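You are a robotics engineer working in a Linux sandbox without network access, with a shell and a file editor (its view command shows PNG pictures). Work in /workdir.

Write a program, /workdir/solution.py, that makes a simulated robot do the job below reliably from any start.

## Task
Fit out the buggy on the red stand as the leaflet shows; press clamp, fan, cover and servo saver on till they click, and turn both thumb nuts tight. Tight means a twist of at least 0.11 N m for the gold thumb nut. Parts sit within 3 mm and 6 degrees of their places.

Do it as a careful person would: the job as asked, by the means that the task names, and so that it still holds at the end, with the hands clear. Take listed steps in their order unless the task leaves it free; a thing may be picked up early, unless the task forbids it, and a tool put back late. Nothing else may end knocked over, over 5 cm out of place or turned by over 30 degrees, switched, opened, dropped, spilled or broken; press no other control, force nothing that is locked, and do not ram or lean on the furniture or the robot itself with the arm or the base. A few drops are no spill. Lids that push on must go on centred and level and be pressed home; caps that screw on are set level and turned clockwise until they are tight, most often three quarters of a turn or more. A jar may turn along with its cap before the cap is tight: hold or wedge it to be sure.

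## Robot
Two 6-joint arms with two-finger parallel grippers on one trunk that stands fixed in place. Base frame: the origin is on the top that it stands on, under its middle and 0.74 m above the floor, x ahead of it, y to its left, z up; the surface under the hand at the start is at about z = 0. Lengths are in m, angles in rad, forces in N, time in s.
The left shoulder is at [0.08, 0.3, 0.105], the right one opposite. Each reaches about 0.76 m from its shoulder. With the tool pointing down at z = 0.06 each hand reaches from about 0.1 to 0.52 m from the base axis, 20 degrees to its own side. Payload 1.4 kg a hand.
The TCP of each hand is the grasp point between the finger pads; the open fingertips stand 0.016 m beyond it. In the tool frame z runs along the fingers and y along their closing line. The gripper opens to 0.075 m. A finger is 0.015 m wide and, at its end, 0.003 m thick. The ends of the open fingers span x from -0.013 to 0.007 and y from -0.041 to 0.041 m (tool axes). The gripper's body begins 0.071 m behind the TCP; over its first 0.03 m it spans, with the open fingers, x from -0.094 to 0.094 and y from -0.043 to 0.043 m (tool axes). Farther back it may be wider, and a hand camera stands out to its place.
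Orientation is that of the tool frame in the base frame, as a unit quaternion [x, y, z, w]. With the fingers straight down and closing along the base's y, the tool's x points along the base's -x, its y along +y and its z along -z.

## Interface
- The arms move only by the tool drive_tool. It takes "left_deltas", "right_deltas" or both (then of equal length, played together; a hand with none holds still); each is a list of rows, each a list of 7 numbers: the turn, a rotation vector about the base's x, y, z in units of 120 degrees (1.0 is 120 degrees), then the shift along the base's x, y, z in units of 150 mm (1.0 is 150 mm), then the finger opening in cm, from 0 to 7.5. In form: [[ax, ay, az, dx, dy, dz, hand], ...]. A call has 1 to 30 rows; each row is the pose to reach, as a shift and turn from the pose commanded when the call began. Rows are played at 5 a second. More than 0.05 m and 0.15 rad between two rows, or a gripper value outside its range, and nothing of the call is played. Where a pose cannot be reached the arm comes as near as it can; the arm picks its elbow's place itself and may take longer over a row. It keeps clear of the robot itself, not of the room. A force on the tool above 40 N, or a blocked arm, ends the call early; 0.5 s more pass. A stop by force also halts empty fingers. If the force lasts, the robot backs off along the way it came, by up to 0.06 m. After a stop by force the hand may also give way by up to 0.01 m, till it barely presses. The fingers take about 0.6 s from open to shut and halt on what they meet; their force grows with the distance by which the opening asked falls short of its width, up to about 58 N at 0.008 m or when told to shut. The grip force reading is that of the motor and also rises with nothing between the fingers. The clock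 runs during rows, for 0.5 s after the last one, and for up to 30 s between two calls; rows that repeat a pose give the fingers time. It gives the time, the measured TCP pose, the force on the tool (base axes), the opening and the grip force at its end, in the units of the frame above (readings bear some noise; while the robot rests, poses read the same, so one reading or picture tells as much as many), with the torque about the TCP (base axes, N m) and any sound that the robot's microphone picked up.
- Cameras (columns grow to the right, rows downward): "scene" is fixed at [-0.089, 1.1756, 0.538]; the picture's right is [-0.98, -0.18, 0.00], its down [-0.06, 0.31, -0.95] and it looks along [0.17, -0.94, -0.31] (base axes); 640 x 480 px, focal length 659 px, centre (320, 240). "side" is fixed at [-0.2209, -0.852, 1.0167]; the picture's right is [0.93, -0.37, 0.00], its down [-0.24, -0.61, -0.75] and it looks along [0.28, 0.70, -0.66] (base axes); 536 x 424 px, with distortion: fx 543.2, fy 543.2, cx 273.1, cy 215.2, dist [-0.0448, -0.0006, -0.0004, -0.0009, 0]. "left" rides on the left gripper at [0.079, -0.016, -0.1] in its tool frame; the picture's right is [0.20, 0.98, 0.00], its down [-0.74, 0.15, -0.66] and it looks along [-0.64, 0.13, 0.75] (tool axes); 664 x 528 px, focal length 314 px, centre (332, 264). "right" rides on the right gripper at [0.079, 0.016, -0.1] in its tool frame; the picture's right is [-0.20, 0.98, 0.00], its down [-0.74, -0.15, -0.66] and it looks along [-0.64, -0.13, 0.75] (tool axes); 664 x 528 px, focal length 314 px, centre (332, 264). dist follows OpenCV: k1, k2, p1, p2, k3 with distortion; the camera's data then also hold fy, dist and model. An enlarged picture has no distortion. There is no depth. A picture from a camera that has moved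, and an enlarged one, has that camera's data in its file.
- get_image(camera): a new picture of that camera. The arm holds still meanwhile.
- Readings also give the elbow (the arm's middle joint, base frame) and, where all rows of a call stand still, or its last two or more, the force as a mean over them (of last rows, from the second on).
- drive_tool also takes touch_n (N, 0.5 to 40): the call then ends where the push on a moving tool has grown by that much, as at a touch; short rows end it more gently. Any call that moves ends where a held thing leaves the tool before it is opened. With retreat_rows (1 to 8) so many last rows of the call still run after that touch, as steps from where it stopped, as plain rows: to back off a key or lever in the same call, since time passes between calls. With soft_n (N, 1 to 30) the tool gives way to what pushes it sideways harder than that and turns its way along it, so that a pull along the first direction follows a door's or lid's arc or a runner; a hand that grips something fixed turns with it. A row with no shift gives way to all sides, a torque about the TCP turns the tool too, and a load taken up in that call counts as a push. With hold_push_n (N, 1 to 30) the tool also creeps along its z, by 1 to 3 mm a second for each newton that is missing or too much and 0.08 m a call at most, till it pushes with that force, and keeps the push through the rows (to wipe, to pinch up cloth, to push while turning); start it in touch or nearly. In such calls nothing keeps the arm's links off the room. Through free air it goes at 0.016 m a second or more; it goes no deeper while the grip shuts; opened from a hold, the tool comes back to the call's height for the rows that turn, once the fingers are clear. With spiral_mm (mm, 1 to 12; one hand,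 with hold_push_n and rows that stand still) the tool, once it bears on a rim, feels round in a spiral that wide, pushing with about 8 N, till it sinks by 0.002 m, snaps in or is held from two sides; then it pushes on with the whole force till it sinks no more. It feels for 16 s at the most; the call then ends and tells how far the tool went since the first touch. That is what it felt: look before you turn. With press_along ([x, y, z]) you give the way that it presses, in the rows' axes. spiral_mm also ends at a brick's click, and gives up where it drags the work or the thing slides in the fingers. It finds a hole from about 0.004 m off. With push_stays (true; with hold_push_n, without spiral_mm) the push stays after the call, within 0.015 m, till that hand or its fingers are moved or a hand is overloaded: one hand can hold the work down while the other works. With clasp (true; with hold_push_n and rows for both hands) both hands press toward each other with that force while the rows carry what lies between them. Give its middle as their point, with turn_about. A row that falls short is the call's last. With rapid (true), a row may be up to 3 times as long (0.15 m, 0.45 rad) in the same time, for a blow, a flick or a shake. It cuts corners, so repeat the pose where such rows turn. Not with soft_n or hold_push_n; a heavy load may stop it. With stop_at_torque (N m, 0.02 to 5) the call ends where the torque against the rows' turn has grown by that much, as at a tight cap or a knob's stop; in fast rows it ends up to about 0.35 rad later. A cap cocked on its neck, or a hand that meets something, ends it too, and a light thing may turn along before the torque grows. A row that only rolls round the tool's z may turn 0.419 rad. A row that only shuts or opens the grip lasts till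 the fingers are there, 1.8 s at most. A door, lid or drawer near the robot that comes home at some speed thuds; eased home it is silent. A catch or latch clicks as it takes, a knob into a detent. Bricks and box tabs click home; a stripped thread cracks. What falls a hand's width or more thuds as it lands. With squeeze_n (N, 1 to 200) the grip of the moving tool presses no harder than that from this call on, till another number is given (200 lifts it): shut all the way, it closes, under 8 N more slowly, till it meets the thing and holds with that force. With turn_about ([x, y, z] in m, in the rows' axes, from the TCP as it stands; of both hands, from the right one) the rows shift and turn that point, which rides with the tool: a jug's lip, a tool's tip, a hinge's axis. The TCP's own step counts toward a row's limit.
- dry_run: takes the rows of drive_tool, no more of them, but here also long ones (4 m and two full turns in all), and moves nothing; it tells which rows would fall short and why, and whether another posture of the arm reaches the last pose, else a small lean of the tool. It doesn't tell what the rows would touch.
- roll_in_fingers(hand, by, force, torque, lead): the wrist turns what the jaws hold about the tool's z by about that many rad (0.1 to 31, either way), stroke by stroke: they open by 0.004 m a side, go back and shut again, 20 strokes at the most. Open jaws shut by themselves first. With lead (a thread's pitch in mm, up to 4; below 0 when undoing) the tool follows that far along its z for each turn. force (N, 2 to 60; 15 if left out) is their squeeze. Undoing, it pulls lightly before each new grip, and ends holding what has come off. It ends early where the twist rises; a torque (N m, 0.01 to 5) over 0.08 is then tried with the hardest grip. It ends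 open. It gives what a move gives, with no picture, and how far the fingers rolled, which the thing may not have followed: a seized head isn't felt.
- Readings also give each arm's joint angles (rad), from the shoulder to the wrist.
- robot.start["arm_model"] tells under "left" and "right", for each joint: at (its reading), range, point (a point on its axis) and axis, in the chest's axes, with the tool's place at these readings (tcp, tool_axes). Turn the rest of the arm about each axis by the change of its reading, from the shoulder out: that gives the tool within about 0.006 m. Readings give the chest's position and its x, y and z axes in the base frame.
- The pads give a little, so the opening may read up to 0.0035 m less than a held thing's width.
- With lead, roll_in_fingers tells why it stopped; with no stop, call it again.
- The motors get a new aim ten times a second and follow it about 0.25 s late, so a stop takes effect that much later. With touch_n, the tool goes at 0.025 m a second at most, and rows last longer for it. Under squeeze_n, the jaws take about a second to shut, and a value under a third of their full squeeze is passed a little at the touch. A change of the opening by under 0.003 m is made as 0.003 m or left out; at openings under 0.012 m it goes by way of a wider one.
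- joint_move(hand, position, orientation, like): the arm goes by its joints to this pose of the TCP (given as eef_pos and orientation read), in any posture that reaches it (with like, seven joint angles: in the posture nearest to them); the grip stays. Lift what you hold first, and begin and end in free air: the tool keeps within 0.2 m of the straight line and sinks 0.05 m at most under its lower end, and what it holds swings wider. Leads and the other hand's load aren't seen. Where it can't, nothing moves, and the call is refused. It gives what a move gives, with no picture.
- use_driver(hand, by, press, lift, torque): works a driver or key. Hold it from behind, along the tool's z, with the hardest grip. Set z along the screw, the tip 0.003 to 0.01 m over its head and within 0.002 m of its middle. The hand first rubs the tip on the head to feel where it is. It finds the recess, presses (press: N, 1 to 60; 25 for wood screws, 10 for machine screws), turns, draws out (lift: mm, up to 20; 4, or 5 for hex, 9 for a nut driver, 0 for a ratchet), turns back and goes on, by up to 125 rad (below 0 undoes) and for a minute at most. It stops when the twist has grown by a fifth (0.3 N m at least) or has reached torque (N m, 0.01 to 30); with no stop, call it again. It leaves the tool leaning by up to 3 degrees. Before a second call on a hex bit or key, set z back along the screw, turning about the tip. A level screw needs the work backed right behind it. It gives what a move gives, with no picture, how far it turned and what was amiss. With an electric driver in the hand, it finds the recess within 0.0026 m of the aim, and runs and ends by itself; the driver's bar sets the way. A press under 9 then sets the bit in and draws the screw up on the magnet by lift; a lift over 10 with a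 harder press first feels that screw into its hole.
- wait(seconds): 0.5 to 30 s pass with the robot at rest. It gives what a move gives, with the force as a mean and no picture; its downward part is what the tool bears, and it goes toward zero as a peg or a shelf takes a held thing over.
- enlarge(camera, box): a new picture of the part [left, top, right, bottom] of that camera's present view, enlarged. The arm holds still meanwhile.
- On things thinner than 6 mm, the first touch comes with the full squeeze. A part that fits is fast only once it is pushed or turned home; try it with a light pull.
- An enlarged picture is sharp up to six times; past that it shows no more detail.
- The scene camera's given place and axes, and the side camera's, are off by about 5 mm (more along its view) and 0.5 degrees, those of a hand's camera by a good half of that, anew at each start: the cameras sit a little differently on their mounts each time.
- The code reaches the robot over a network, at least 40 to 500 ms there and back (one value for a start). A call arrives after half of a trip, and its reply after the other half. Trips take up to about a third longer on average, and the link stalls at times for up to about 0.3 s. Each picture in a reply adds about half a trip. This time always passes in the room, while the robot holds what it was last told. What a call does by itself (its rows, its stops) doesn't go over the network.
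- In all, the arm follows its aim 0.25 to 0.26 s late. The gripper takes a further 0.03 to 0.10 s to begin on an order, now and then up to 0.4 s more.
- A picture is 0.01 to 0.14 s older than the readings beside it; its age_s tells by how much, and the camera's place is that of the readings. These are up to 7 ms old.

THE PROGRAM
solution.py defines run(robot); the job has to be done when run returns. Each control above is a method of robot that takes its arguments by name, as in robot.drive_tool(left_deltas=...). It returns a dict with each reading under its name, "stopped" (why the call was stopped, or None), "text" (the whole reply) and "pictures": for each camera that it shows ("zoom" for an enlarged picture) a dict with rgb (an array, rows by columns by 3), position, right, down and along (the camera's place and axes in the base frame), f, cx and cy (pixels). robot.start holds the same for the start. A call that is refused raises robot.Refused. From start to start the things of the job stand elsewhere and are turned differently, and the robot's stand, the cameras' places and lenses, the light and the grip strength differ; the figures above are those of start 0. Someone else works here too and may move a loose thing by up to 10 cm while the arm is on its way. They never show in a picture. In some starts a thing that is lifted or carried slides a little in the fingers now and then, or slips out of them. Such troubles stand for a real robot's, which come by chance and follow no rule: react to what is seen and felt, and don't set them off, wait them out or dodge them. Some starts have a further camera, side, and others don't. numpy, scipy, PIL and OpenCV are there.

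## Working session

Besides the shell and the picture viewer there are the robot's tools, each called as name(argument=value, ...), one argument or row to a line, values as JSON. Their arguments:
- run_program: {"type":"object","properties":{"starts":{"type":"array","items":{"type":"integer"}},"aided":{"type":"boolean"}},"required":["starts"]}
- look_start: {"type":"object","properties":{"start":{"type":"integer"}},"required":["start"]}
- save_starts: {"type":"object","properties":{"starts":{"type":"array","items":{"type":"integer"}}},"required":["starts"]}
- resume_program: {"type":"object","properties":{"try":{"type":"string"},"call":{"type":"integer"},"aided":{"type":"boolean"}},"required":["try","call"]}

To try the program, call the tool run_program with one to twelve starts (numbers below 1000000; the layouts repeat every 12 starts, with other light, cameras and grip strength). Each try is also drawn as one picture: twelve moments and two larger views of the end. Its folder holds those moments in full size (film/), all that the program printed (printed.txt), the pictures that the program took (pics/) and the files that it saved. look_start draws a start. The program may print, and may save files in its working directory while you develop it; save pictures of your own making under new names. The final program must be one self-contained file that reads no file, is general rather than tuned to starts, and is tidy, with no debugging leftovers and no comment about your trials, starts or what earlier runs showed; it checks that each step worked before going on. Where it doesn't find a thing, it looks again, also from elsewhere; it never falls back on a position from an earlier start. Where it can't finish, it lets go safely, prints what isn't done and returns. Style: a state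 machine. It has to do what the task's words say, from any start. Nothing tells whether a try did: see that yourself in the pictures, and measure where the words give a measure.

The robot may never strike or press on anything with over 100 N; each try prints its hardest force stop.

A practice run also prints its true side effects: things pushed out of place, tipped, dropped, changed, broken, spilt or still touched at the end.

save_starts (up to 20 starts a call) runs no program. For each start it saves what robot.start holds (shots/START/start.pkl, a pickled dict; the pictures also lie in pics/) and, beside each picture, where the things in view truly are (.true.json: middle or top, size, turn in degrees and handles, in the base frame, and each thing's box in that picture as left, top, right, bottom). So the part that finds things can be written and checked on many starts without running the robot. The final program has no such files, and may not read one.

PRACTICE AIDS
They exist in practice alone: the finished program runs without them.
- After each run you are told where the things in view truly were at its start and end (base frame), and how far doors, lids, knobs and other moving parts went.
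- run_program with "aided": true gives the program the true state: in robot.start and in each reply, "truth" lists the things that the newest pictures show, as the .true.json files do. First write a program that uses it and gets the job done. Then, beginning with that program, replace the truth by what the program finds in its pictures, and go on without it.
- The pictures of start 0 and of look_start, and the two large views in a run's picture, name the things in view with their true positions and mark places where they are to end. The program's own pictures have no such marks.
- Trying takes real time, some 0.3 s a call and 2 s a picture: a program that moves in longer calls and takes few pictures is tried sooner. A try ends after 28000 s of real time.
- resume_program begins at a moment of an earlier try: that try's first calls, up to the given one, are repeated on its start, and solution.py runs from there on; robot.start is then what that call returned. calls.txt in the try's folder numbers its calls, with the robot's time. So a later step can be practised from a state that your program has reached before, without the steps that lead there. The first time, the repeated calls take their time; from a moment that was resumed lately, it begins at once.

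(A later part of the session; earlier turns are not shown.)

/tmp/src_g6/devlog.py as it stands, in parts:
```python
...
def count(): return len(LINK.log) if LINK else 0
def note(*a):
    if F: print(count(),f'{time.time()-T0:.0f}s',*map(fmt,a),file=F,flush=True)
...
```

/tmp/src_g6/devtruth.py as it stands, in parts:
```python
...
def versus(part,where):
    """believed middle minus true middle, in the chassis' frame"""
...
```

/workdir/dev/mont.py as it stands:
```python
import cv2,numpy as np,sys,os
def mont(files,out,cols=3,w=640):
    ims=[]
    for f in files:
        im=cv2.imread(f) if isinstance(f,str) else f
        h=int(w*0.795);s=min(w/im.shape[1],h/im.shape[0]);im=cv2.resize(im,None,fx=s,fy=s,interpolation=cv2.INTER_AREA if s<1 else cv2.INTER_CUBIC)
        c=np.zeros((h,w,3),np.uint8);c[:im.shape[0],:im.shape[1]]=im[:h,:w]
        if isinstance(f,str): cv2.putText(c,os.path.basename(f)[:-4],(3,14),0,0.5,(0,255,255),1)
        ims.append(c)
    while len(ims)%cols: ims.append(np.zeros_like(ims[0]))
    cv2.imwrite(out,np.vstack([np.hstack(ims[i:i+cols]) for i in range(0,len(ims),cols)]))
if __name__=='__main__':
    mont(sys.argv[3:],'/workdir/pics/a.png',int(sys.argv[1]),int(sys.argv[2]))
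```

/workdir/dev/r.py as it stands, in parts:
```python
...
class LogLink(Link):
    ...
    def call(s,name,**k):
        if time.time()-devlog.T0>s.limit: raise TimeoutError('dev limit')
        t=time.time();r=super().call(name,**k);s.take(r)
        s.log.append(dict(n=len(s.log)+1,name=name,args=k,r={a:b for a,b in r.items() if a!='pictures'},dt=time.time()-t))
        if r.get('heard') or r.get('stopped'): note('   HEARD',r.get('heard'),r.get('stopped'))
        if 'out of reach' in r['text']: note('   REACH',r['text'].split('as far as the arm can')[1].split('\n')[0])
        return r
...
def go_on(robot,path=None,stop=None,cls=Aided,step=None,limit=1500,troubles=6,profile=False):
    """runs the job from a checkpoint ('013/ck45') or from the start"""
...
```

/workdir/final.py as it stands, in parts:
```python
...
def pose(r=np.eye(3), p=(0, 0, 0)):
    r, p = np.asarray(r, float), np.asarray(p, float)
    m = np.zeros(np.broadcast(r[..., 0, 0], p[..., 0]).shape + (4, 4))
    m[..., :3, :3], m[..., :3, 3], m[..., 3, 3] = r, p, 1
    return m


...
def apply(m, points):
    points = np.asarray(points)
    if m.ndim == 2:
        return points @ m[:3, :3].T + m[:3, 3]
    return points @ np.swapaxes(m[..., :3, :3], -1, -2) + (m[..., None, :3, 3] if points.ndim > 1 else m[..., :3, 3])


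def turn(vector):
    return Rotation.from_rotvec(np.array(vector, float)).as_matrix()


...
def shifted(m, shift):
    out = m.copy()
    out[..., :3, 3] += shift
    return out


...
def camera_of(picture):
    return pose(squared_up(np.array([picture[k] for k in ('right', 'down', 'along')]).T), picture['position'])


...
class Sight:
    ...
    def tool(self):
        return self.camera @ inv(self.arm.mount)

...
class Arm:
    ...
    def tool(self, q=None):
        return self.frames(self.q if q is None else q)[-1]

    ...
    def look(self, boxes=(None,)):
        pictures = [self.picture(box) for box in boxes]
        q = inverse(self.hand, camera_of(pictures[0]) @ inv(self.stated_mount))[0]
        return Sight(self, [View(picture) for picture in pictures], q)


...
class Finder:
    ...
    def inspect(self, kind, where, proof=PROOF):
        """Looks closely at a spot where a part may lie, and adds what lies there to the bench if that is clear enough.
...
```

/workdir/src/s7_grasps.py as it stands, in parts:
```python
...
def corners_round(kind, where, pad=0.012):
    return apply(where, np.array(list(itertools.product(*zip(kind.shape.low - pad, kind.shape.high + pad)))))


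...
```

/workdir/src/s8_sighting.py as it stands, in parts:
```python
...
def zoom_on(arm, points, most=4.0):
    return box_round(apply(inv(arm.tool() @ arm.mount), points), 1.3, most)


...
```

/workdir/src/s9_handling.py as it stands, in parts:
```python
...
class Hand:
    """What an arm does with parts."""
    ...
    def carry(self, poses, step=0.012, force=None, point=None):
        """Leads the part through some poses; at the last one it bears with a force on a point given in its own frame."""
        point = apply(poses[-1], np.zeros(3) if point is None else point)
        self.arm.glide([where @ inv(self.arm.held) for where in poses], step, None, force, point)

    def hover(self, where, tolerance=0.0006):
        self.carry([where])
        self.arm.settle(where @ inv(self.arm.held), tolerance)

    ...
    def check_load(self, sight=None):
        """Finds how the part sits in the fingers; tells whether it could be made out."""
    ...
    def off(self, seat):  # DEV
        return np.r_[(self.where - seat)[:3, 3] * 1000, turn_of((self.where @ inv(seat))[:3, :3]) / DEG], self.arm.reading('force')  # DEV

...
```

```bash
cd /workdir; cat src/s6_arm.py
```

```text
from s5_planning import *  # DEV

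# ----------------------------------------------------------------------------------------------------------------------
# An arm: its true kinematics, learnt from pictures of the buggy, its motion and its camera
# ----------------------------------------------------------------------------------------------------------------------
OPEN = 0.075
LINK_WEIGHTS = ((1, 12.2, (0, 0, 0.132)), (2, 8.3, (-0.054, 0, 0.122)), (3, 4.5, (0, 0, 0.055)), (4, 3.4, (0, 0, 0)),
                (5, 5.4, (0.005, 0, 0.07)))
JOINT_LAG = np.array([0.004, 0.014, 0.007, 0.007, 0.010, 0.005])
JOINT_STIFFNESS = np.array([80, 80, 80, 10, 10, 10])
JOINT_LEVERS = np.array([0.35, 0.35, 0.3, 0.25, 0.18, 0.06])
JOINT_PLAY = np.array([0.002, 0.002, 0.002, 0.003, 0.003, 0.004])
ERROR_SPREAD = np.r_[0.025, 0.025, 0.01, 0.006, 0.008, 0.02,        # the arm's foot: shift and turn
                     0.001, 0.012, 0.012, 0.06, 0.06, 0.06,         # the joints' zeros
                     0.001, 0.002, 0.003, 0.008, 0.008, 0.005,      # the joints' give, rad per N m
                     0.0015, 0.0015, 0.0015, 0.005, 0.005, 0.001]   # the hand on the wrist: shift and turn


class Trouble(Exception):
    """A step did not go as it should."""


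class Stopped(Trouble):
    """The robot has ended a move early."""


class Link:
    """The connection to the robot, with its latest readings."""

    def __init__(self, robot):
        self.robot, self.state, self.clicks, self.calls = robot, robot.start, 0, 0

    def tell(self, news):
        print(f'{self.state["clock"]:5.0f} s: {news}')

    def call(self, name, **arguments):
        self.calls += 1
        try:
            reply = getattr(self.robot, name)(**arguments)
        except self.robot.Refused as refusal:
            raise Trouble(f'{name} was refused: {refusal}') from None
        self.clicks += any(sound in str(reply.get('heard')) for sound in ('click', 'snap'))
        if 'left_eef_pos' in reply:
            self.state = reply
        return reply


def camera_of(picture):
    return pose(squared_up(np.array([picture[k] for k in ('right', 'down', 'along')]).T), picture['position'])


def gravity_torques(frames):
    moment, weight, torques = 0, 0, []
    for k, mass, centre in reversed(LINK_WEIGHTS):
        moment, weight = moment + mass * apply(frames[k], centre), weight + mass
        lever, axis = moment - weight * frames[k][..., :3, 3], frames[k][..., :3, JOINT_AXES[k]]
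        torques.append(lever[..., 0] * axis[..., 1] - lever[..., 1] * axis[..., 0])
    return np.stack([0 * torques[0]] + torques[::-1], -1)


class Sight:
    """Pictures taken from one posture, and where the camera then stood."""

    def __init__(self, arm, views, q):
        self.arm, self.views, self.q, self.gap = arm, views, q, arm.gap
        self.camera = arm.tool(q) @ arm.mount

    @property
    def tool(self):
        return self.camera @ inv(self.arm.mount)

    @property
    def hand(self):
        return hand_shape(round(self.gap / MM)), inv(self.arm.mount)

    def seen(self, things):
        """(shape, pose) pairs as the camera has them, and the hand."""
        return [(shape, inv(self.camera) @ where) for shape, where in things] + [self.hand]


class Arm:
    def __init__(self, link, hand):
        self.link, self.hand = link, hand
        self.stated_mount = inv(forward(hand, self.q)) @ camera_of(link.state['pictures'][hand])
        self.commanded, self.grip, self.load, self.held = self.q, OPEN, None, None
        self.sag, self.push = np.zeros(6), np.zeros(6)
        self.unlearn()
        self.take_heart()

    def unlearn(self):
        self.origin, self.errors, self.mount = np.eye(4), np.zeros(len(ERROR_SPREAD)), camera_mount(self.hand)
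        self.covariance, self.fixes = np.diag(ERROR_SPREAD ** 2), []

    def take_heart(self):
        """Forgets the poses in which something has gone wrong, and keeps no farther off the robot's body than usual."""
        self.failures, self.shyness = [], 0.005

    def reading(self, name):
        return np.array(self.link.state[f'{self.hand}_{name}'], float)

    @property
    def q(self):
        """The joint readings, refined by the finer reading of the tool's place."""
        a, s = self.reading('joint angles'), -SIDE[self.hand]
        q = np.array([s * a[0], a[1], a[3], a[4], s * (a[5] - np.pi / 2), s * a[6]])
        slopes = jacobian(self.hand, q)[:3]
        miss = self.reading('eef_pos') - forward(self.hand, q)[:3, 3]
        return q + slopes.T @ np.linalg.solve(slopes @ slopes.T + 0.02 * np.eye(3), miss)

    @property
    def gap(self):
        return float(self.reading('opening'))

    @property
    def base(self):
        return self.origin @ nudge(self.errors[:6])

    # Kinematics

    def bend(self, q, errors):
        """How far the true joint angles lie from their readings."""
        return errors[6:12] + errors[12:18] * gravity_torques(link_frames(self.hand, q + errors[6:12]))

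    def frames(self, q, errors=None):
        errors = self.errors if errors is None else errors
        base = self.origin @ nudge(errors[:6])
        frames = [base @ frame for frame in link_frames(self.hand, q + self.bend(q, errors))]
        return frames[:-1] + [frames[-1] @ nudge(errors[18:])]

    def tool(self, q=None):
        return self.frames(self.q if q is None else q)[-1]

    def solve(self, tools):
        """The joint readings at which the tool truly has these poses, and their distance from the limits."""
        true, margin = inverse(self.hand, inv(self.base) @ tools @ inv(nudge(self.errors[18:])))
        q = true - self.errors[6:12]
        for _ in range(2):
            q = true - self.bend(q, self.errors)
        return q, np.minimum(margin, np.minimum(q - LOWER, UPPER - q).min(-1))

    def misses(self, q, world, errors):
        """By what step the world, seen at these poses in the camera, lies off where the arm has it."""
        return step_of(self.frames(q, errors)[-1] @ self.mount @ world)

    def slopes(self, q, world):
        here = self.misses(q, world, self.errors)
        steps = np.eye(len(self.errors)) * 1e-5
        return here, np.stack([(self.misses(q, world, self.errors + step) - here) / 1e-5 for step in steps], -1)

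    @staticmethod
    def scatter(slopes):
        """The covariance that the play in the joints leaves."""
        play = slopes[..., 6:12] * JOINT_PLAY
        return play @ np.swapaxes(play, -1, -2) + np.diag(np.square([0.0003] * 3 + [0.001] * 3))

    def doubt(self, sight):
        """The covariance of the world's pose in a sight."""
        slopes = self.slopes(sight.q, inv(sight.camera))[1]
        return slopes @ self.covariance @ slopes.T + self.scatter(slopes)

    def learn(self, q, world, information):
        """Adds one sighting of the world's pose and fits the arm's errors to all of them."""
        self.fixes.append((q, world, information))
        postures, seen, information = map(np.array, zip(*self.fixes))
        for _ in range(3):
            miss, slopes = self.slopes(postures, seen)
            weight = np.linalg.solve(np.eye(6) + information @ self.scatter(slopes), information)
            if len(self.fixes) > 4:
                weight /= 1 + np.einsum('ni,nij,nj->n', miss, weight, miss)[:, None, None] / 40
            weighted = np.swapaxes(slopes, 1, 2) @ weight
            self.covariance = np.linalg.inv((weighted @ slopes).sum(0) + np.diag(ERROR_SPREAD ** -2.0))
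            self.errors -= self.covariance @ (np.einsum('nij,nj->i', weighted, miss) + self.errors / ERROR_SPREAD ** 2)

    # Motion

    def rows(self, commands, grip=None, **options):
        """Plays joint commands, one to a row."""
        self.grip = self.grip if grip is None else grip
        commands = np.clip(commands, LOWER, UPPER)
        for first in range(0, len(commands), 30):
            start, tools = forward(self.hand, self.commanded), forward(self.hand, commands[first:first + 30])
            turns = turn_of(tools[:, :3, :3] @ start[:3, :3].T) / (120 * DEG)
            shifts = (tools[:, :3, 3] - start[:3, 3]) / 0.15
            rows = np.c_[turns, shifts, np.full(len(tools), np.clip(self.grip, 0, OPEN) * 100)]
            reply = self.link.call('drive_tool', **{f'{self.hand}_deltas': rows.tolist()}, **options)
            self.commanded = commands[first + len(tools) - 1]
            if reply['stopped'] or 'out of reach' in reply['text']:
                self.shyness += 0.004 * ("robot's body" in reply['text'])
                self.relax()
                raise Stopped(f'the {self.hand} arm stopped: {reply["stopped"] or "a pose was out of reach"}')

    def relax(self):
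        """Commands the posture that the arm is in, which takes all force off it."""
        self.commanded, self.push = self.q, np.zeros(6)
        tool = forward(self.hand, self.commanded)
        self.link.call('joint_move', hand=self.hand, position=tool[:3, 3].tolist(),
                       orientation=Rotation.from_matrix(tool[:3, :3]).as_quat().tolist(),
                       like=self.reading('joint angles').tolist())

    def play(self, commands, grip=None, **options):
        """Plays commands with as many rows between them as a row's limits ask for."""
        rows = [self.commanded]
        for q in np.clip(commands, LOWER, UPPER):
            for count in itertools.count(1):
                way = np.linspace(rows[-1], q, count + 1)
                tools = forward(self.hand, way)
                distance, angle = apart(tools[:-1], tools[1:])
                if distance.max() < 0.045 and angle.max() < 0.14:
                    break
            rows += list(way[1:])
        self.rows(rows[1:], grip, **options)

    def follow(self, way, grip=None, push=0, **options):
        """Moves through postures, leading each joint by as much as its friction makes it trail."""
        lead, commands = np.clip(self.commanded - self.q - self.offset(self.q) - self.push, -JOINT_LAG, JOINT_LAG), []
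        for a, b in zip([self.q, *way], way):
            lead = np.clip(lead + 4 * (b - a), -JOINT_LAG, JOINT_LAG)
            commands.append(b + 0.9 * lead + self.offset(b))
        pushes, self.push = np.linspace(self.push, push + np.zeros(6), len(way) + 1)[1:], push + np.zeros(6)
        self.play(commands + pushes, grip, **options)

    def glide(self, tools, step=0.012, grip=None, force=None, point=None):
        """Moves the tool on straight lines through some poses, by `step` a row, and builds up a force at a point."""
        way = []
        for a, b in zip([self.tool(), *tools], tools):
            distance, angle = apart(a, b)
            way += list(between(a, b, np.linspace(0, 1, int(max(distance, 0.15 * angle) / step) + 2)[1:]))
        way = self.solve(np.array(way))[0]
        self.follow(way, grip, 0 if force is None else self.bearing(way[-1], force, point))

    def settle(self, tool, tolerance, tries=3):
        """Works the joints through their friction till the tool has a pose; its height may be twice as far off.

        After so many tries it goes on only while the tool is far off.
        """
        goal = self.solve(tool)[0]
        for allowed in [tolerance] * tries + [tolerance + 0.0012] * 3:
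            q, here = self.q, self.tool()
            if norm((here - tool)[:3, 3] * (1, 1, 0.5)) < allowed and apart(here, tool)[1] < 15 * allowed:
                return
            sign, off = np.sign(goal - q), np.abs(goal - q) * JOINT_LEVERS > 0.0003
            first = np.where(off, q + self.offset(q) + 0.6 * sign * JOINT_LAG, self.commanded)
            last = np.where(off, goal + self.offset(q) + 0.85 * sign * JOINT_LAG, self.commanded)
            self.play(np.linspace(first, last, 3))
            moved = (self.q - q) * sign > 0.001
            self.sag = self.sag + off * np.where(moved, 0.4 * (goal - self.q), 0.0015 * sign)

    def bearing(self, q, force, point=None):
        """How far the joints' commands have to lie beyond a posture for the tool to bear on a point with a force."""
        lever = np.zeros(3) if point is None else point - self.tool(q)[:3, 3]
        return np.r_[force, np.cross(lever, force)] @ jacobian(self.hand, q + self.errors[6:12]) / JOINT_STIFFNESS

    def offset(self, q):
        """What is added to a command to bear the load, and for the sag that has been found in this posture."""
        return self.sag + (self.bearing(q, Z * self.load.kind.weight) if self.load else 0)

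    def set_grip(self, gap, squeeze=200):
        self.rows([self.commanded] * 2, gap, squeeze_n=squeeze)

    # Pictures

    def picture(self, box=None):
        if box is None:
            return self.link.call('get_image', camera=self.hand)['pictures'][self.hand]
        return self.link.call('enlarge', camera=self.hand, box=[float(v) for v in box])['pictures']['zoom']

    def look(self, boxes=(None,)):
        pictures = [self.picture(box) for box in boxes]
        q = inverse(self.hand, camera_of(pictures[0]) @ inv(self.stated_mount))[0]
        return Sight(self, [View(picture) for picture in pictures], q)


LENS = np.array([332, 264, 313.8])


def box_round(points, least=2.0, most=5.0):
    """The box of a hand camera's picture that shows points given in the camera's frame, enlarged within bounds."""
    pixels = points[:, :2] / np.maximum(points[:, 2:], 0.02) * LENS[2] + LENS[:2]
    low, high = pixels.min(0), pixels.max(0)
    half = LENS[:2] / np.clip((2 * LENS[:2] / (high - low + 1)).min(), least, most)
    middle = np.clip((low + high) / 2, half, 2 * LENS[:2] - half)
    return [*(middle - half), *(middle + half)]


def cameras_facing(target, distances, elevations, azimuths, pixel=(332, 115)):
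    """Camera poses, in every spin, that show the target at a given pixel."""
    distance, elevation, azimuth, spin = [
        a.ravel() for a in np.meshgrid(distances, elevations, azimuths, np.arange(24) * 15 * DEG)]
    ray = unit(np.r_[pixel - LENS[:2], LENS[2]])
    to_axis = turn(unit(np.cross(ray, Z)) * np.arccos(ray[2]))
    aim = rot(2, azimuth) @ rot(1, -np.pi / 2 - elevation)
    return pose(aim @ rot(2, spin) @ to_axis, target - distance[:, None] * aim[:, :, 2])
```

```bash
cd /workdir; cat > solution.py <<'E'
import sys;sys.path.insert(0,'/workdir/dev')
from r import *
import s9_handling
def diag(s,seat,tag):
    arm=s.arm
    note(tag,*s.off(seat),'tip',(apply(arm.tool(),TIP)-seat[:3,3])*1000)
    sight=arm.look([zoom_on(arm,corners_round(MOTOR,s.where))])
    versus(arm.load,s.where)
    cv2.imwrite(f'd{devlog.count()}.png',sight.views[0].rgb[...,::-1])
    h=arm.held;s.check_load(sight);note('  refit',*s.off(seat));arm.held=h
def lay_in(self,seat):
    ahead, seat = seat[:3, 0], seat @ pose(turn(-Y * DEG))
    self.hover(shifted(seat, Z * (MOTOR.entry + 0.003) - ahead * 0.0025), 0.001)
    self.carry([shifted(seat, Z * 0.014 - ahead * 0.0025)], 0.002)
    diag(self,seat,'behind')
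    for height, down in ((0.014, 0), (MOTOR.drop, 1)):
        self.carry([shifted(seat, Z * height + ahead * 0.0015)], 0.0012, ahead * 1.4 - Z * down)
        diag(self,seat,'along')
    for cam,box in (('scene',None),):
        r=self.arm.link.call('get_image',camera=cam);p=r['pictures'][cam]
        C=camera_of(p);x=apply(inv(C),apply(devlog.LINK.chassis,(0.032,-0.068,0.065)));u=x[:2]/x[2]*p['f']+(p['cx'],p['cy'])
        r=self.arm.link.call('enlarge',camera=cam,box=[u[0]-50,u[1]-40,u[0]+50,u[1]+40]);cv2.imwrite('dz.png',r['pictures']['zoom']['rgb'][...,::-1])
    for f in (5,9):
        self.carry([shifted(seat, Z * height + ahead * 0.0015)]*2, 0.0012, ahead * 1.4 - Z * f)
        diag(self,seat,'harder')
    self.carry([shifted(seat, Z * MOTOR.drop + ahead * 0.0007)], 0.0012)
    diag(self,seat,'laid')
    raise TimeoutError
Hand.lay_in=lay_in
def run(robot): go_on(robot,'048_start100/ck164',limit=600,troubles=0)
E
ls runs | tail -15
```

```text
047_start95
047_start96
047_start98
048_start100
048_start101
048_start102
048_start103
048_start104
048_start105
048_start106
048_start107
048_start108
048_start109
048_start110
048_start99
```

resume_program(
  try="048_start100",
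  call=164,
  aided=true,
)

```text
start 100: the program ran to its end; ended at 402 s after 27 calls; force stops 0; side effects: buggy motor is still touched; buggy is still touched; picture: runs/049_start100/film.png
truly, at the start (base frame, m): silver buggy motor middle [0.417, -0.024, 0.018], turned -165.0 degrees; orange speed controller middle [0.138, 0.213, 0.012], turned -74.0 degrees; purple receiver middle [0.193, 0.297, 0.008], turned 110.0 degrees; red banded servo middle [0.112, 0.112, 0.021], turned 19.0 degrees; long stick pack middle [0.219, -0.136, 0.012], turned -152.0 degrees; blue battery strap middle [0.308, -0.226, 0.007], turned 2.0 degrees; red finned motor clamp middle [0.377, -0.158, 0.013], turned -132.0 degrees; black cooling fan middle [0.424, 0.037, 0.006], turned 70.0 degrees; clear receiver cover middle [0.295, 0.213, 0.01], turned -12.0 degrees; white servo saver middle [0.342, 0.301, 0.006], turned 34.0 degrees; gold thumb nut middle [0.11, -0.102, 0.006], turned 74.0 degrees; club address label middle [0.45, -0.358, 0.075], turned -90.0 degrees; label feeder middle [0.476, -0.358, 0.038], turned -90.0 degrees; front right buggy wheel middle [0.357, 0.175, 0.062], turned to -0.0 degrees (shut 0.0, open 360.0); boxed shocks middle [0.292, -0.32, 0.011], turned -90.0 degrees; boxed bearings middle [0.342, -0.398, 0.012], turned -90.0 degrees
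truly, at the end (base frame, m): silver buggy motor middle [0.303, -0.023, 0.07], turned 0.0 degrees; orange speed controller middle [0.138, 0.213, 0.012], turned -74.0 degrees; purple receiver middle [0.193, 0.297, 0.008], turned 110.0 degrees; red banded servo middle [0.112, 0.112, 0.021], turned 19.0 degrees; long stick pack middle [0.219, -0.136, 0.012], turned -152.0 degrees; blue battery strap middle [0.308, -0.226, 0.007], turned 2.0 degrees; red finned motor clamp middle [0.377, -0.158, 0.013], turned -132.0 degrees; black cooling fan middle [0.424, 0.037, 0.006], turned 70.0 degrees; clear receiver cover middle [0.295, 0.213, 0.01], turned -12.0 degrees; white servo saver middle [0.342, 0.301, 0.006], turned 34.0 degrees; gold thumb nut middle [0.11, -0.102, 0.006], turned 74.0 degrees; buggy chassis middle [0.27, 0.054, 0.076], turned -90.0 degrees; rear right buggy wheel middle [0.357, -0.085, 0.062], turned to 0.0 degrees (shut 0.0, open 360.0); rear left buggy wheel middle [0.183, -0.085, 0.062], turned to 0.0 degrees (shut 0.0, open 360.0); front right buggy wheel middle [0.357, 0.175, 0.062], turned to 0.0 degrees (shut 0.0, open 360.0); front left buggy wheel middle [0.183, 0.175, 0.062], turned to 0.0 degrees (shut 0.0, open 360.0)
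truly, parts that move: front right buggy wheel turns from 0 (shut) to 360 (open) degrees: -0 at the start, -0 to -0 on the way, 0 at the end; front left buggy wheel turns from 0 (shut) to 360 (open) degrees: -0 at the start, -0 to -0 on the way, 0 at the end; brown spares carton left bottom flap turns from 90 (shut) to 0 (open) degrees: 0 at the start, 0 to 0 on the way, 0 at the end; rear right buggy wheel turns from 0 (shut) to 360 (open) degrees: -0 at the start, -0 to -0 on the way, 0 at the end; rear left buggy wheel turns from 0 (shut) to 360 (open) degrees: -0 at the start, -0 to -0 on the way, 0 at the end; brown spares carton left wall turns from 90 (shut) to 0 (open) degrees: 2 at the start, 2 to 2 on the way, 2 at the end; brown spares carton front bottom flap turns from 90 (shut) to 0 (open) degrees: 0 at the start, 0 to 0 on the way, 0 at the end
[ WARN:0@104.920] global loadsave.cpp:1063 imwrite_ Unsupported depth image for selected encoder is fallbacked to CV_8U.
```

```bash
cd /workdir; cut -c1-170 runs/049_start100/out.txt; ls runs/049_start100/ runs/049_start100/pics; cat dev/m.py
```

```text
167 8s load motor 0.95 459 [2.95 0.18 -0.91] [0.09 0.08 0.5]
170 10s load motor 0.94 509 [0.11 0.02 -0.1] [0.06 0.07 0]
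170 10s buggy right 0.8 1070 [0.61 -1.32 0.43 -4.9 4.3 -5.8]
170 10s    truth motor at [33.0 -66.0 90.0] yaw 0 tilt 0 | error [0.23 0.11 -0.73] 0.04
178 14s behind [-3.4 -1.84 13.1 -0.31 0.45 -0.11] [-1.2 -1 -1.1] tip [-0.73 -1.94 25.7]
179 14s    truth motor at [30.0 -71.0 76.0] yaw -1 tilt 1 | error [0.49 0.15 0.1] 0.58
179 14s load motor 0.95 480 [-0.02 0.02 -0.03] [0.05 -0.04 0.02]
179 14s   refit [-3.4 -1.81 13.1 -0.37 0.41 -0.13] [-1.2 -1 -1.1]
180 15s along [3.1 -0.55 13.7 -0.07 -0.53 -0.04] [-2.8 -1 -2.1] tip [5.6 -0.71 26.4]
181 15s    truth motor at [34.0 -69.0 77.0] yaw 0 tilt 1 | error [2.69 -0.64 -0.17] -0.35
181 15s load motor 0.91 522 [0.1 0.05 -0.13] [0.07 0.04 0.02]
181 15s   refit [3.0 -0.51 13.8 -0.14 -0.48 -0.06] [-2.8 -1 -2.1]
182 16s along [2.57 0.2 7.3 0.2 -0.32 0.13] [-0.6 1.4 4.7] tip [5.1 -0.01 20.0]
183 16s    truth motor at [34.0 -69.0 71.0] yaw 0 tilt 1 | error [2.22 0.04 -0.61] -0.18
183 16s load motor 0.93 483 [0.04 0.03 -0.1] [0.05 -0.02 0.04]
183 16s   refit [2.52 0.23 7.4 0.15 -0.34 0.1] [-0.6 1.4 4.7]
186 18s harder [1.75 0.59 5.9 0.02 -0.3 -0.24] [-1.2 0.6 5.2] tip [4.3 0.4 18.6]
187 18s    truth motor at [33.0 -68.0 70.0] yaw 0 tilt 1 | error [2.41 -0.54 -0.97] -0.54
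187 18s load motor 0.93 479 [0.15 0.05 -0.17] [0.04 0.07 0.02]
187 18s   refit [1.59 0.64 6.1 -0.02 -0.23 -0.26] [-1.2 0.6 5.2]
188 19s harder [2.23 0.15 5.2 -0.13 -0.46 -0.1] [-1.5 2.9 11.0] tip [4.7 0.01 17.9]
189 19s    truth motor at [33.0 -68.0 70.0] yaw 0 tilt 1 | error [2.84 -0.92 -1.73] -0.41
189 19s load motor 0.92 488 [0.13 0.05 -0.16] [0.04 0.05 0.03]
189 19s   refit [2.09 0.2 5.3 -0.17 -0.41 -0.14] [-1.5 2.9 11.0]
190 20s laid [0.9 0.89 6.7 0.35 0.05 -0.23] [-0.4 1.4 1.3] tip [3.5 0.63 19.3]
191 20s    truth motor at [33.0 -68.0 70.0] yaw 0 tilt 1 | error [1.67 -0.34 -0.26] -0.55
191 21s load motor 0.93 486 [0.1 0.04 -0.13] [0.04 0.04 0.02]
191 21s   refit [0.79 0.93 6.8 0.31 0.09 -0.26] [-0.4 1.4 1.3]
Traceback (most recent call last):
  File "/workdir/dev/r.py", line 81, in go_on
    try: job.run(getattr(job,name))
         ~~~~~~~^^^^^^^^^^^^^^^^^^^
  File "/workdir/src/s11_job.py", line 21, in run
    state = self.attempt(state)
  File "/workdir/dev/r.py", line 58, in attempt
    s.resumed=0;return super().attempt(state)
                       ~~~~~~~~~~~~~~~^^^^^^^
  File "/workdir/src/s11_job.py", line 25, in attempt
    return state()
  File "/workdir/src/s11_job.py", line 195, in seat
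    self.hand.seat(self.holds[1], self.setbacks < 3)
    ~~~~~~~~~~~~~~^^^^^^^^^^^^^^^^^^^^^^^^^^^^^^^^^^
  File "/workdir/src/s9_handling.py", line 236, in seat
    if way_in.get(kind, self.slide_in)(seat) and (kind.button is None or self.press(clicks)):
       ~~~~~~~~~~~~~~~~~~~~~~~~~~~~~~~^^^^^^
  File "solution.py", line 28, in lay_in
    raise TimeoutError
TimeoutError
191 21s END cpu 5.3 step 0
runs/049_start100/:
calls.txt
d179.png
d181.png
d183.png
d187.png
d189.png
d191.png
dz.png
film
film.png
fit0167l.jpg
fit0170b.jpg
fit0170l.jpg
fit0179l.jpg
fit0181l.jpg
fit0183l.jpg
fit0187l.jpg
fit0189l.jpg
fit0191l.jpg
log.pkl
out.txt
pics
printed.txt
solution.py

runs/049_start100/pics:
200_zoom.json
200_zoom.png
202_right.json
202_right.png
203_zoom.json
203_zoom.png
212_zoom.json
212_zoom.png
214_zoom.json
214_zoom.png
216_zoom.json
216_zoom.png
217_scene.json
217_scene.png
218_zoom.json
218_zoom.png
220_zoom.json
220_zoom.png
222_zoom.json
222_zoom.png
224_zoom.json
224_zoom.png
import sys,glob,cv2
sys.path.insert(0,'/workdir/dev')
from mont import mont
n=int(sys.argv[1]);fs=sys.argv[2:];ims=[]
for f in fs:
    im=cv2.imread(f);cv2.putText(im,f.split('/')[-1][:24],(5,22),0,.7,(0,255,255),2);ims.append(im)
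mont(ims,'/workdir/pics/a.png',n,min(664,1920//n))
```

View /workdir/runs/049_start100/dz.png

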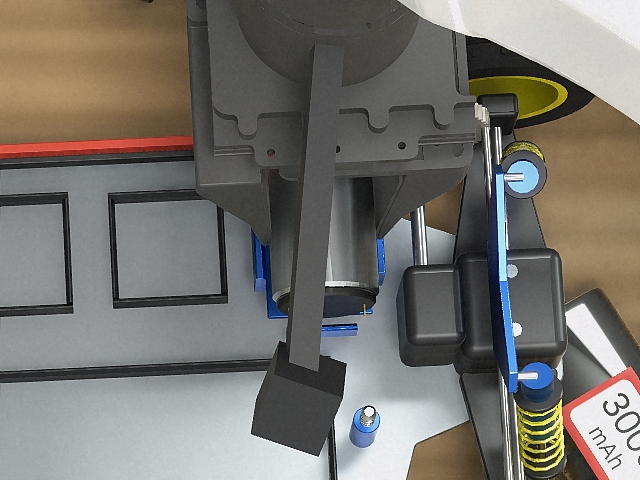

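```bash
cd /workdir; python dev/m.py 3 runs/049_start100/pics/{212,214,216,220,222,224}_zoom.png
```

```text
(no output)
```

View /workdir/pics/a.png

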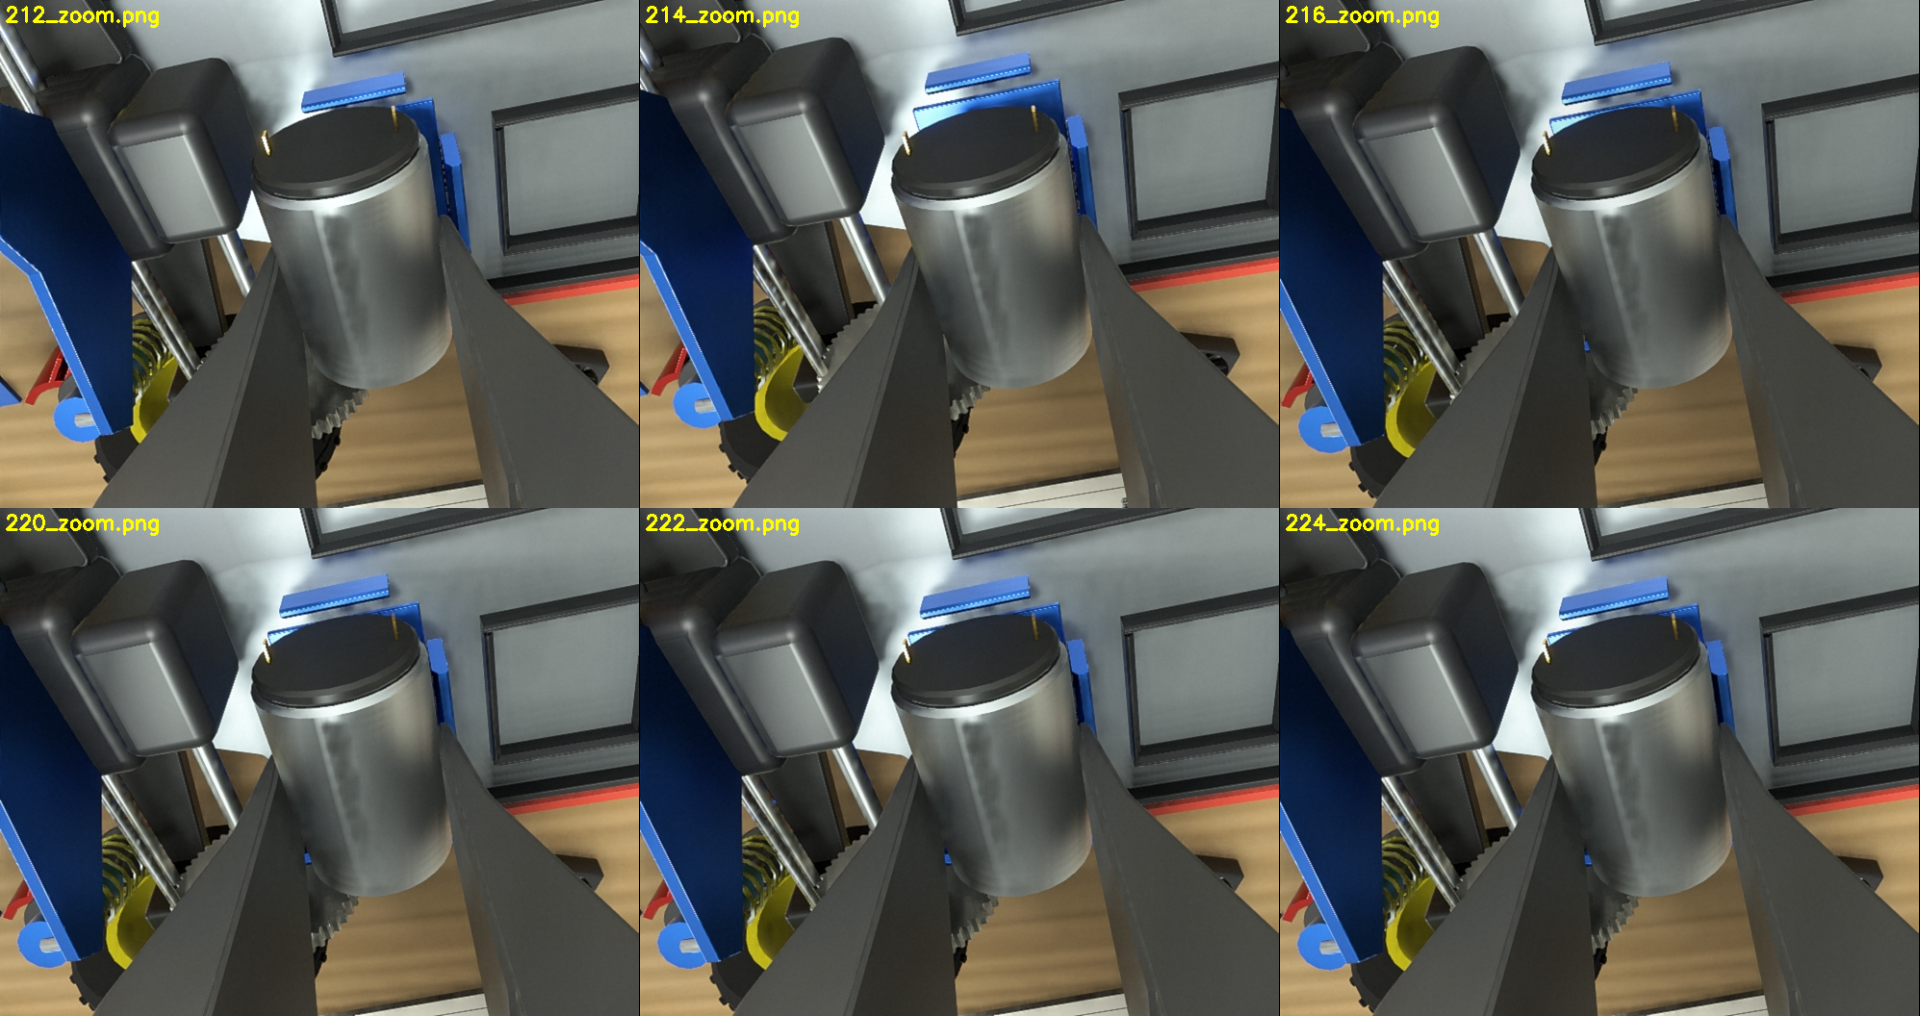

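```bash
cd /workdir; for d in runs/048_start* runs/047_start*; do awk -v d=${d##*t} '/MOVE motor/{mv=$5" lean "$10} /truth motor/{t=$0; sub(/.*error/,"",t)} /along/{n++; if(n%2==0){a=$0; sub(/.*along/,"",a); print d, mv, "err",t, "along", a}}' $d/out.txt | head -3; done | cut -c1-150; cat > /tmp/a.py <<'E'
import sys;sys.path.insert(0,'/workdir/dev')
from r import *
import inspect,s3_models
print(inspect.getsource(s3_models.hand_shape)); print(TIP)
E
python /tmp/a.py; sed -n 170,236p src/s3_models.py
```

```text
100 right lean 0 err  [0.41 0.18 -1.04] -0.06 along  [2.17 0.72 6.7 0.46 -0.61 -0.18] [-2 -1.1 2.3]
100 right lean 0 err  [0.57 0.07 -1.16] -0.03 along  [2.96 0.79 6.9 0.39 -0.5 -0.07] [-0.9 1.5 5.1]
100 right lean 0 err  [-0.02 -0.62 -0.43] -0.26 along  [1.88 0.51 7.1 0.1 -0.19 -0.08] [0.1 1.5 4.3]
101 left lean 0 err  [-0.04 0.19 0.04] -0.17 along  [3.3 -0.54 6.6 -0.18 -0.46 0.01] [0.9 -0.9 5.3]
101 left lean 0 err  [0.17 -0.06 -0.39] -0.04 along  [3 -0.73 6.0 -0.19 -0.72 0.05] [-1.4 0.1 3.9]
101 left lean 0 err  [-0.81 0.05 0.14] -0.05 along  [2.88 -0.79 6.2 -0.27 -0.54 -0.03] [-0.1 -0.8 4.7]
102 left lean 0 err  [0.66 -0.19 -1.4] -0.12 along  [4.5 -0.23 5.3 -0.19 -0.92 -0.12] [-1.6 0.7 3.6]
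103 left lean 0 err  [-0.33 -0.2 -1.07] 0 along  [1.55 -0.02 3.8 0.04 0 0.08] [-0.2 -1.3 3.0]
104 right lean 6.0 err  [0.18 -0.31 -2.16] 0.85 along  [2.99 1.11 1.44 0.14 -0.34 0.2] [1.4 2.9 1]
105 right lean 6.0 err  [0.11 -0.49 -0.41] -0.09 along  [2.98 -0.01 3.3 0.23 -0.52 -0.08] [-0.1 0 -0.1]
106 right lean 0 err  [0.28 -0.4 -0.85] 0.16 along  [2.84 -0.33 4.8 -0.04 -0.56 0.1] [-0.5 2.3 2.8]
106 right lean 0 err  [0.16 0.29 -0.8] -0.17 along  [2.43 0.7 4.9 0.18 -0.37 -0.24] [0.8 1.6 2.9]
106 right lean 0 err  [0.27 -0.35 -0.8] -0.21 along  [1.98 -0.09 5.1 0.08 -0.26 -0.06] [-0.9 -0.2 2]
107 right lean 6.0 err  [0.69 0.3 -0.47] 0.08 along  [1.68 -0.47 2.48 -0.1 -0.1 0.08] [-0.5 0.2 -0.3]
108 left lean 0 err  [0.67 -0.39 -1.38] 0.07 along  [3.8 -1.17 1.75 -0.25 -0.69 0.04] [-1.3 1.4 -1.7]
109 left lean 0 err  [-0.11 -0.35 -0.85] 0.4 along  [1.74 0.2 5.8 0.12 0.07 0.05] [0.3 0.8 4.3]
109 left lean 0 err  [-0.28 0.05 -0.39] -0.23 along  [2.28 -0.64 5.5 0.05 -0.22 -0.02] [-0.4 0.5 3.4]
110 right lean 6.0 err  [0.59 -0.28 -1.05] 0.34 along  [2.79 0.04 2.11 -0.21 -0.24 0.08] [-0.3 1 1.1]
99 right lean 6.0 err  [0.05 -0.19 -0.77] 0.24 along  [2.34 -0.49 4.4 -0.02 -0.23 0.06] [0 0.6 2.1]
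87 right lean 6.0 err  [0.6 -0.66 -1.21] 0.08 along  [1.87 0.34 4.3 0.11 -0.12 -0.18] [-1 0.2 -0.3]
88 right lean 0 err  [0.55 -0.4 -1.15] 0.2 along  [2.07 0.22 4.3 0.01 -0.24 -0.03] [-0.8 1.1 3.0]
89 left lean 0 err  [-0.16 0.4 -0.85] 0.23 along  [1.58 -0.33 4.5 0.13 -0.22 0.01] [-0.6 0 3.1]
90 left lean 0 err  [0.1 0.34 -0.92] -0.04 along  [4.1 -1.13 4.0 -0.02 -0.54 0.23] [-0.7 -0.6 1.8]
91 left lean 0 err  [0.66 -0.21 -1.34] 0.21 along  [1.45 -0.56 5.9 0.08 0.12 -0.15] [-1.1 0.2 5.0]
91 left lean 0 err  [-0.28 0.44 -0.83] -0.22 along  [2.75 -0.23 5.9 0.04 -0.16 -0.11] [0.1 -0.6 5.4]
91 left lean 0 err  [-0.28 0.38 -1.35] -0.14 along  [2.49 -0.12 5.5 -0.09 -0.41 -0.05] [-0.7 -1.1 4.9]
92 right lean 6.0 err  [0.03 0.15 -1.35] 0.33 along  [2.12 0.35 1.89 0.04 0.05 -0.13] [0.8 2.3 2]
93 right lean 6.0 err  [0.25 -0.72 -0.51] -0.13 along  [3.1 -0.3 3.6 0.03 -0.54 -0.07] [-1.3 -0.2 1.3]
94 right lean 6.0 err  [-0.03 -0.11 -0.42] 0.45 along  [2.72 -0.61 2.6 -0.3 -0.44 0.06] [-1.6 0.4 -0.2]
95 right lean 6.0 err  [-0.06 -0.53 -0.95] 0.16 along  [1.82 -0.29 4.0 -0.07 -0.02 -0.12] [-0.2 0.9 3.8]
96 right lean 0 err  [-0.26 -0.5 -0.59] 0.13 along  [1.86 0.55 8.3 0.21 -0.34 0.24] [0.1 1.4 4.4]
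96 right lean 0 err  [-0.33 0.34 -0.3] -0.01 along  [2.24 1.22 8.1 0.37 -0.62 0.24] [-0.3 1 3.7]
96 right lean 0 err  [-0.59 -0.33 -0.75] -0.13 along  [2.18 1.69 8.0 0.3 -0.47 0.09] [-1 1.6 4.0]
98 right lean 6.0 err  [0.68 -0.66 -1.22] 0.12 along  [2.42 0.95 1.88 0.12 -0.31 0.01] [-1.8 -1.7 -1.8]
@functools.lru_cache(maxsize=40)
def hand_shape(gap):
    """The gripper as its camera sees it, with the fingers `gap` mm apart."""
    body = [block('any', (-94, 9), gap + 50, (-71, -60.1)), block('any', (-94, 9), 90, (-95, -71))]
    return Shape(mirrored(finger_solids(gap), 1), body)

[0.0005 0.     0.016 ]
def nut_kind():
    rough = [disc('any', 2, 6, 11.6, 12.05, sides=12), disc('any', 2, 12, 0, 1.8, sides=12)]
    shape = Shape([disc('gold', 2, 20, 1.8, 12, sides=24)], rough, 0.992)
    return Kind('thumb nut', shape, [(-36, -80, 70), (-36, 80, 70)], [(0, 20, spots([0], [0], (4, 6)))], 8, turns=24, drop=4.5,
                sides=[Z, Y, -Y])


MOTOR, CLAMP, CONTROLLER, FAN, RECEIVER, COVER, SERVO, SAVER, PACK, STRAP, NUT = KIT = (
    motor_kind(), clamp_kind(), controller_kind(), fan_kind(), receiver_kind(), cover_kind(), servo_kind(), saver_kind(),
    pack_kind(), strap_kind(), nut_kind())

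# ----------------------------------------------------------------------------------------------------------------------
# The robot's own shape
# ----------------------------------------------------------------------------------------------------------------------
MAST = Shape([], [disc('any', 2, 104, 0, 40), disc('any', 2, 76, 40, 75), rod('any', (0, 0, 50), (-172, 0, 555), 44)])
ARM_FOOT = Shape([], [block('any', 74, 202, (0, 40)), disc('any', 2, 76, 0, 130)])
KEEP_OUT = [(Shape([], [block('any', 78, 204, (0, 65)), disc('any', 2, 76, 0, 130)]), flat(*arm_base(hand)[:2]))
            for hand in HANDS]
KEEP_OUT.append((Shape([], [disc('any', 2, 102, 0, 56), disc('any', 2, 72, 56, 93), rod('any', (0, 0, 50), (-172, 0, 555), 64)]),
                 np.eye(4)))
SHOULDER = np.array([[13, 0, 0, 54]]) * MM
FINGERTIP = 0.016
FINGER_SECTIONS = ((16, -5, 6, 0, 3.1), (-10.6, -29.9, 6.3, 1.3, 7.7), (-53.4, -64.8, 6.8, 3.3, 25.2), (-60, -90, 6.9, 3.6, 25.2))


def finger_solids(gap):
    """One finger in the tool's frame; each section gives z, the span in x and the span outward from the closing plane."""
    rings = [[(x, gap / 2 + y, z) for x in (back, front) for y in (inner, outer)]
             for z, back, front, inner, outer in FINGER_SECTIONS]
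    return [('hand', np.array(a + b)) for a, b in zip(rings, rings[1:])]


@functools.lru_cache(maxsize=40)
def hand_shape(gap):
    """The gripper as its camera sees it, with the fingers `gap` mm apart."""
    body = [block('any', (-94, 9), gap + 50, (-71, -60.1)), block('any', (-94, 9), 90, (-95, -71))]
    return Shape(mirrored(finger_solids(gap), 1), body)


def beads(start, end, radius):
    """Spheres (x, y, z, radius) along a line, from mm to m."""
    count = int(norm(np.subtract(end, start)) / radius) + 2
    return np.c_[np.linspace(start, end, count), np.full(count, radius)] * MM


def finger_points():
    finger = Shape(finger_solids(0) + [block('hand', (-94, 9), (0, 25), (-71, -60))])
    fine, coarse = finger.surface(3 * MM)[0], finger.surface(9 * MM)[0]
    points = np.vstack([fine[fine[:, 2] > -0.004], coarse[coarse[:, 2] <= -0.004], finger.corners])
    return points[np.unique(np.rint(points / (2 * MM)), axis=0, return_index=True)[1]]


FINGER_POINTS = finger_points()
FINGER_EDGES = np.vstack([np.linspace(*np.split(corners, 2), 3).reshape(-1, 3) for _, corners in finger_solids(0)]) * MM
LINK_SPHERES = (
    (1, beads((0, 0, 40), (0, 0, 264), 38)),
    (2, np.vstack([beads((0, 0, 0), (-55, 0, 30), 46), beads((-60, 0, 60), (-60, 0, 245), 37)])),
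    (3, np.vstack([beads((0, 0, 0), (0, 0, 74), 42), beads((-40, 0, 74), (-62, 0, 74), 42)])),
    (5, beads((0, 0, 20), (0, 0, 62), 32)),
)


@functools.cache
def palm_spheres(hand):
    rows = [beads((-82, y, -84), (-3, y, -84), 15) for y in (-32, -11, 11, 32)]
    y = -16 * SIDE[hand]
    return np.vstack(rows + [beads((-15, y, -124), (66, y, -116), 11), beads((82, y, -106), (86, y, -108), 19)])
```

```bash
cd /workdir; cat dev/ck.py; cat src/s5_planning.py | sed -n 1,110p
```

```text
"""offline loading of a checkpoint: ck('025/ck376') -> job-like object with a still link"""
from r import *
class Still:
    def __init__(s,state): s.state=state;s.clicks=s.calls=0
def ck(path):
    f=glob.glob('/workdir/runs/'+path.replace('/','*/')+'.pkl')[0];D=pickle.load(open(f,'rb'));n=int(path.split('ck')[-1])
    log=pickle.load(open(os.path.dirname(f)+'/log.pkl','rb'));job=Aided.__new__(Aided)
    if isinstance(D,Bench): job.bench=D
    else: job.__dict__.update(D[0] if isinstance(D[0],dict) else D[0].__dict__)
    for a in job.bench.arms.values(): a.link=Still(log[n-1]['r'])
    mend(job);return job
from s3_models import *  # DEV
from s4_vision import *  # DEV

# ----------------------------------------------------------------------------------------------------------------------
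# Room for the arms
# ----------------------------------------------------------------------------------------------------------------------
def distance_to(things, points, reach=FIELD_REACH):
    """Distance of points from the nearest of some (shape, pose) pairs, up to reach."""
    columns = np.ascontiguousarray(points.reshape(-1, 3).T)
    distance = np.full(columns.shape[1], reach)
    places, lows, highs = map(np.array, zip(*[(where, shape.low, shape.high) for shape, where in things]))
    middles = np.einsum('kij,kj->ki', places[:, :3, :3], lows + highs) / 2 + places[:, :3, 3]
    halves = np.einsum('kij,kj->ki', np.abs(places[:, :3, :3]), highs - lows) / 2 + reach
    for k in np.nonzero(((middles + halves > columns.min(1)) & (middles - halves < columns.max(1))).all(1))[0]:
        near = np.nonzero((np.abs(columns - middles[k, :, None]) < halves[k, :, None]).all(0))[0]
        if len(near):
            local = places[k, :3, :3].T @ (columns.take(near, 1) - places[k, :3, 3:])
            distance[near] = np.minimum(distance[near], things[k][0].distance(local))
    return distance.reshape(points.shape[:-1])


def placed(frames, spheres):
    """Spheres given in a frame, for each of a stack of such frames."""
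    centres = apply(frames, spheres[:, :3])
    return np.concatenate([centres, np.broadcast_to(spheres[:, 3:], centres.shape[:-1] + (1,))], -1)


def sphere_gap(a, b):
    """The least gap between many spheres and some others, for each of a stack; gaps over 0.1 are not told apart."""
    a = np.ascontiguousarray(np.swapaxes(a, -1, -2), np.float32)
    if b.ndim == 2:
        stack = (*range(a.ndim - 2), -1)
        outside = np.maximum(a[..., :3, :].min(stack) - b[:, :3], b[:, :3] - a[..., :3, :].max(stack))
        b = b[norm(np.maximum(outside, 0)) < 0.2]
    b = np.float32(b)
    squares = -2 * b[..., :3] @ a[..., :3, :] + (a[..., :3, :] ** 2).sum(-2, keepdims=True) + norm(b[..., :3])[..., None] ** 2
    return ((np.sqrt(np.abs(squares)) - b[..., 3:]).min(-2, initial=1) - a[..., 3, :]).min(-1)


def finger_cloud(gap, points=FINGER_POINTS):
    one = points + Y * gap / 2
    return np.vstack([one, one * (1, -1, 1)])


@functools.lru_cache(maxsize=40)
def finger_spheres(gap):
    rows = [((0, 2, 12), (0, 6, -14), 9), ((-14, 4, -2), (-24, 6, -14), 9), ((-4, 10, -28), (-34, 10, -28), 15),
            ((-6, 14, -54), (-80, 14, -60), 20)]
    one = np.vstack([beads(*row) for row in rows]) + (0, gap / 2, 0, 0)
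    return np.vstack([one, one * (1, -1, 1, 1)])


def arm_spheres(hand, frames, gap):
    """Spheres round the links, the palm and the fingers."""
    links = [placed(frames[k], spheres) for k, spheres in LINK_SPHERES]
    return links + [placed(frames[6], palm_spheres(hand)), placed(frames[6], finger_spheres(gap))]


def own_room(hand, q, gap):
    """How far a posture is from those that the robot refuses, as it keeps well off its own body."""
    frames = link_frames(hand, q)
    upper, _, wrist, _, palm, _ = arm_spheres(hand, frames, 0)
    fingers = placed(frames[6], np.pad(finger_cloud(gap, FINGER_EDGES), ((0, 0), (0, 1))))
    spheres = np.concatenate([wrist - (0, 0, 0, 0.011), palm - (0, 0, 0, 0.005), fingers + (0, 0, 0, 0.001)], -2)
    return np.minimum((distance_to(KEEP_OUT, spheres[..., :3]) - spheres[..., 3]).min(-1),
                      sphere_gap(spheres, np.concatenate([upper, placed(frames[0], SHOULDER)], -2)))


class Space:
    """Tells how much room an arm has in given postures, with its fingers and what they hold."""

    def __init__(self, arm, things, other, gap, load=None):
        self.arm, self.things, self.other, self.gap, self.outline = arm, things, other, gap, FINGER_POINTS
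        self.load = None if load is None else np.c_[load, np.zeros(len(load))]

    def room(self, spheres):
        distance = distance_to(self.things, spheres[..., :3])
        distance[distance > 0.99 * FIELD_REACH] = 1
        return (np.minimum(distance, spheres[..., 2]) - spheres[..., 3]).min(-1)

    def body(self, q, frames=None):
        """Room round the arm up to the palm; the links are known less well and count as thicker."""
        frames = frames or self.arm.frames(q)
        upper, fore, wrist, neck, palm, fingers = arm_spheres(self.arm.hand, frames, self.gap)
        ahead = ((frames[4] - frames[0])[..., :3, 3] * frames[0][..., :3, 0]).sum(-1)
        links, outer = np.concatenate([fore, wrist, neck], -2), np.concatenate([palm, fingers], -2)
        gaps = [self.room(palm), self.room(links) - 0.006, self.room(upper[..., 2:, :]) - 0.006,
                1.5 * (own_room(self.arm.hand, q, self.gap) - self.arm.shyness), sphere_gap(outer, upper),
                sphere_gap(outer, fore) - 0.004, sphere_gap(np.concatenate([upper, links, outer], -2), self.other) - 0.02,
                ahead - 0.03]
        return np.min(gaps, 0)

    def fingers(self, tools, gap=None, things=None):
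        """Room round the fingers themselves, the table left aside."""
        cloud = finger_cloud(self.gap if gap is None else gap, self.outline)
        return distance_to(self.things if things is None else things, apply(tools, cloud), 0.02).min(-1)

    def all(self, q):
        """Room for travelling."""
        frames = self.arm.frames(q)
        room = np.minimum(self.body(q, frames), self.room(placed(frames[6], finger_spheres(self.gap))) + 0.003)
        if self.load is not None:
            load = placed(frames[6], self.load)
            links = np.concatenate([placed(frames[k], spheres) for k, spheres in LINK_SPHERES[:2]], -2)
            room = np.min([room, self.room(load), sphere_gap(load, self.other) - 0.01, sphere_gap(load, links)], 0)
        return room

    def clear_way(self, a, b, ends, margin):
        """Whether the straight way between two postures is free; near the ends of the trip less room will do."""
        q = np.linspace(a, b, int(joint_span(b - a) / 0.012) + 2)
```

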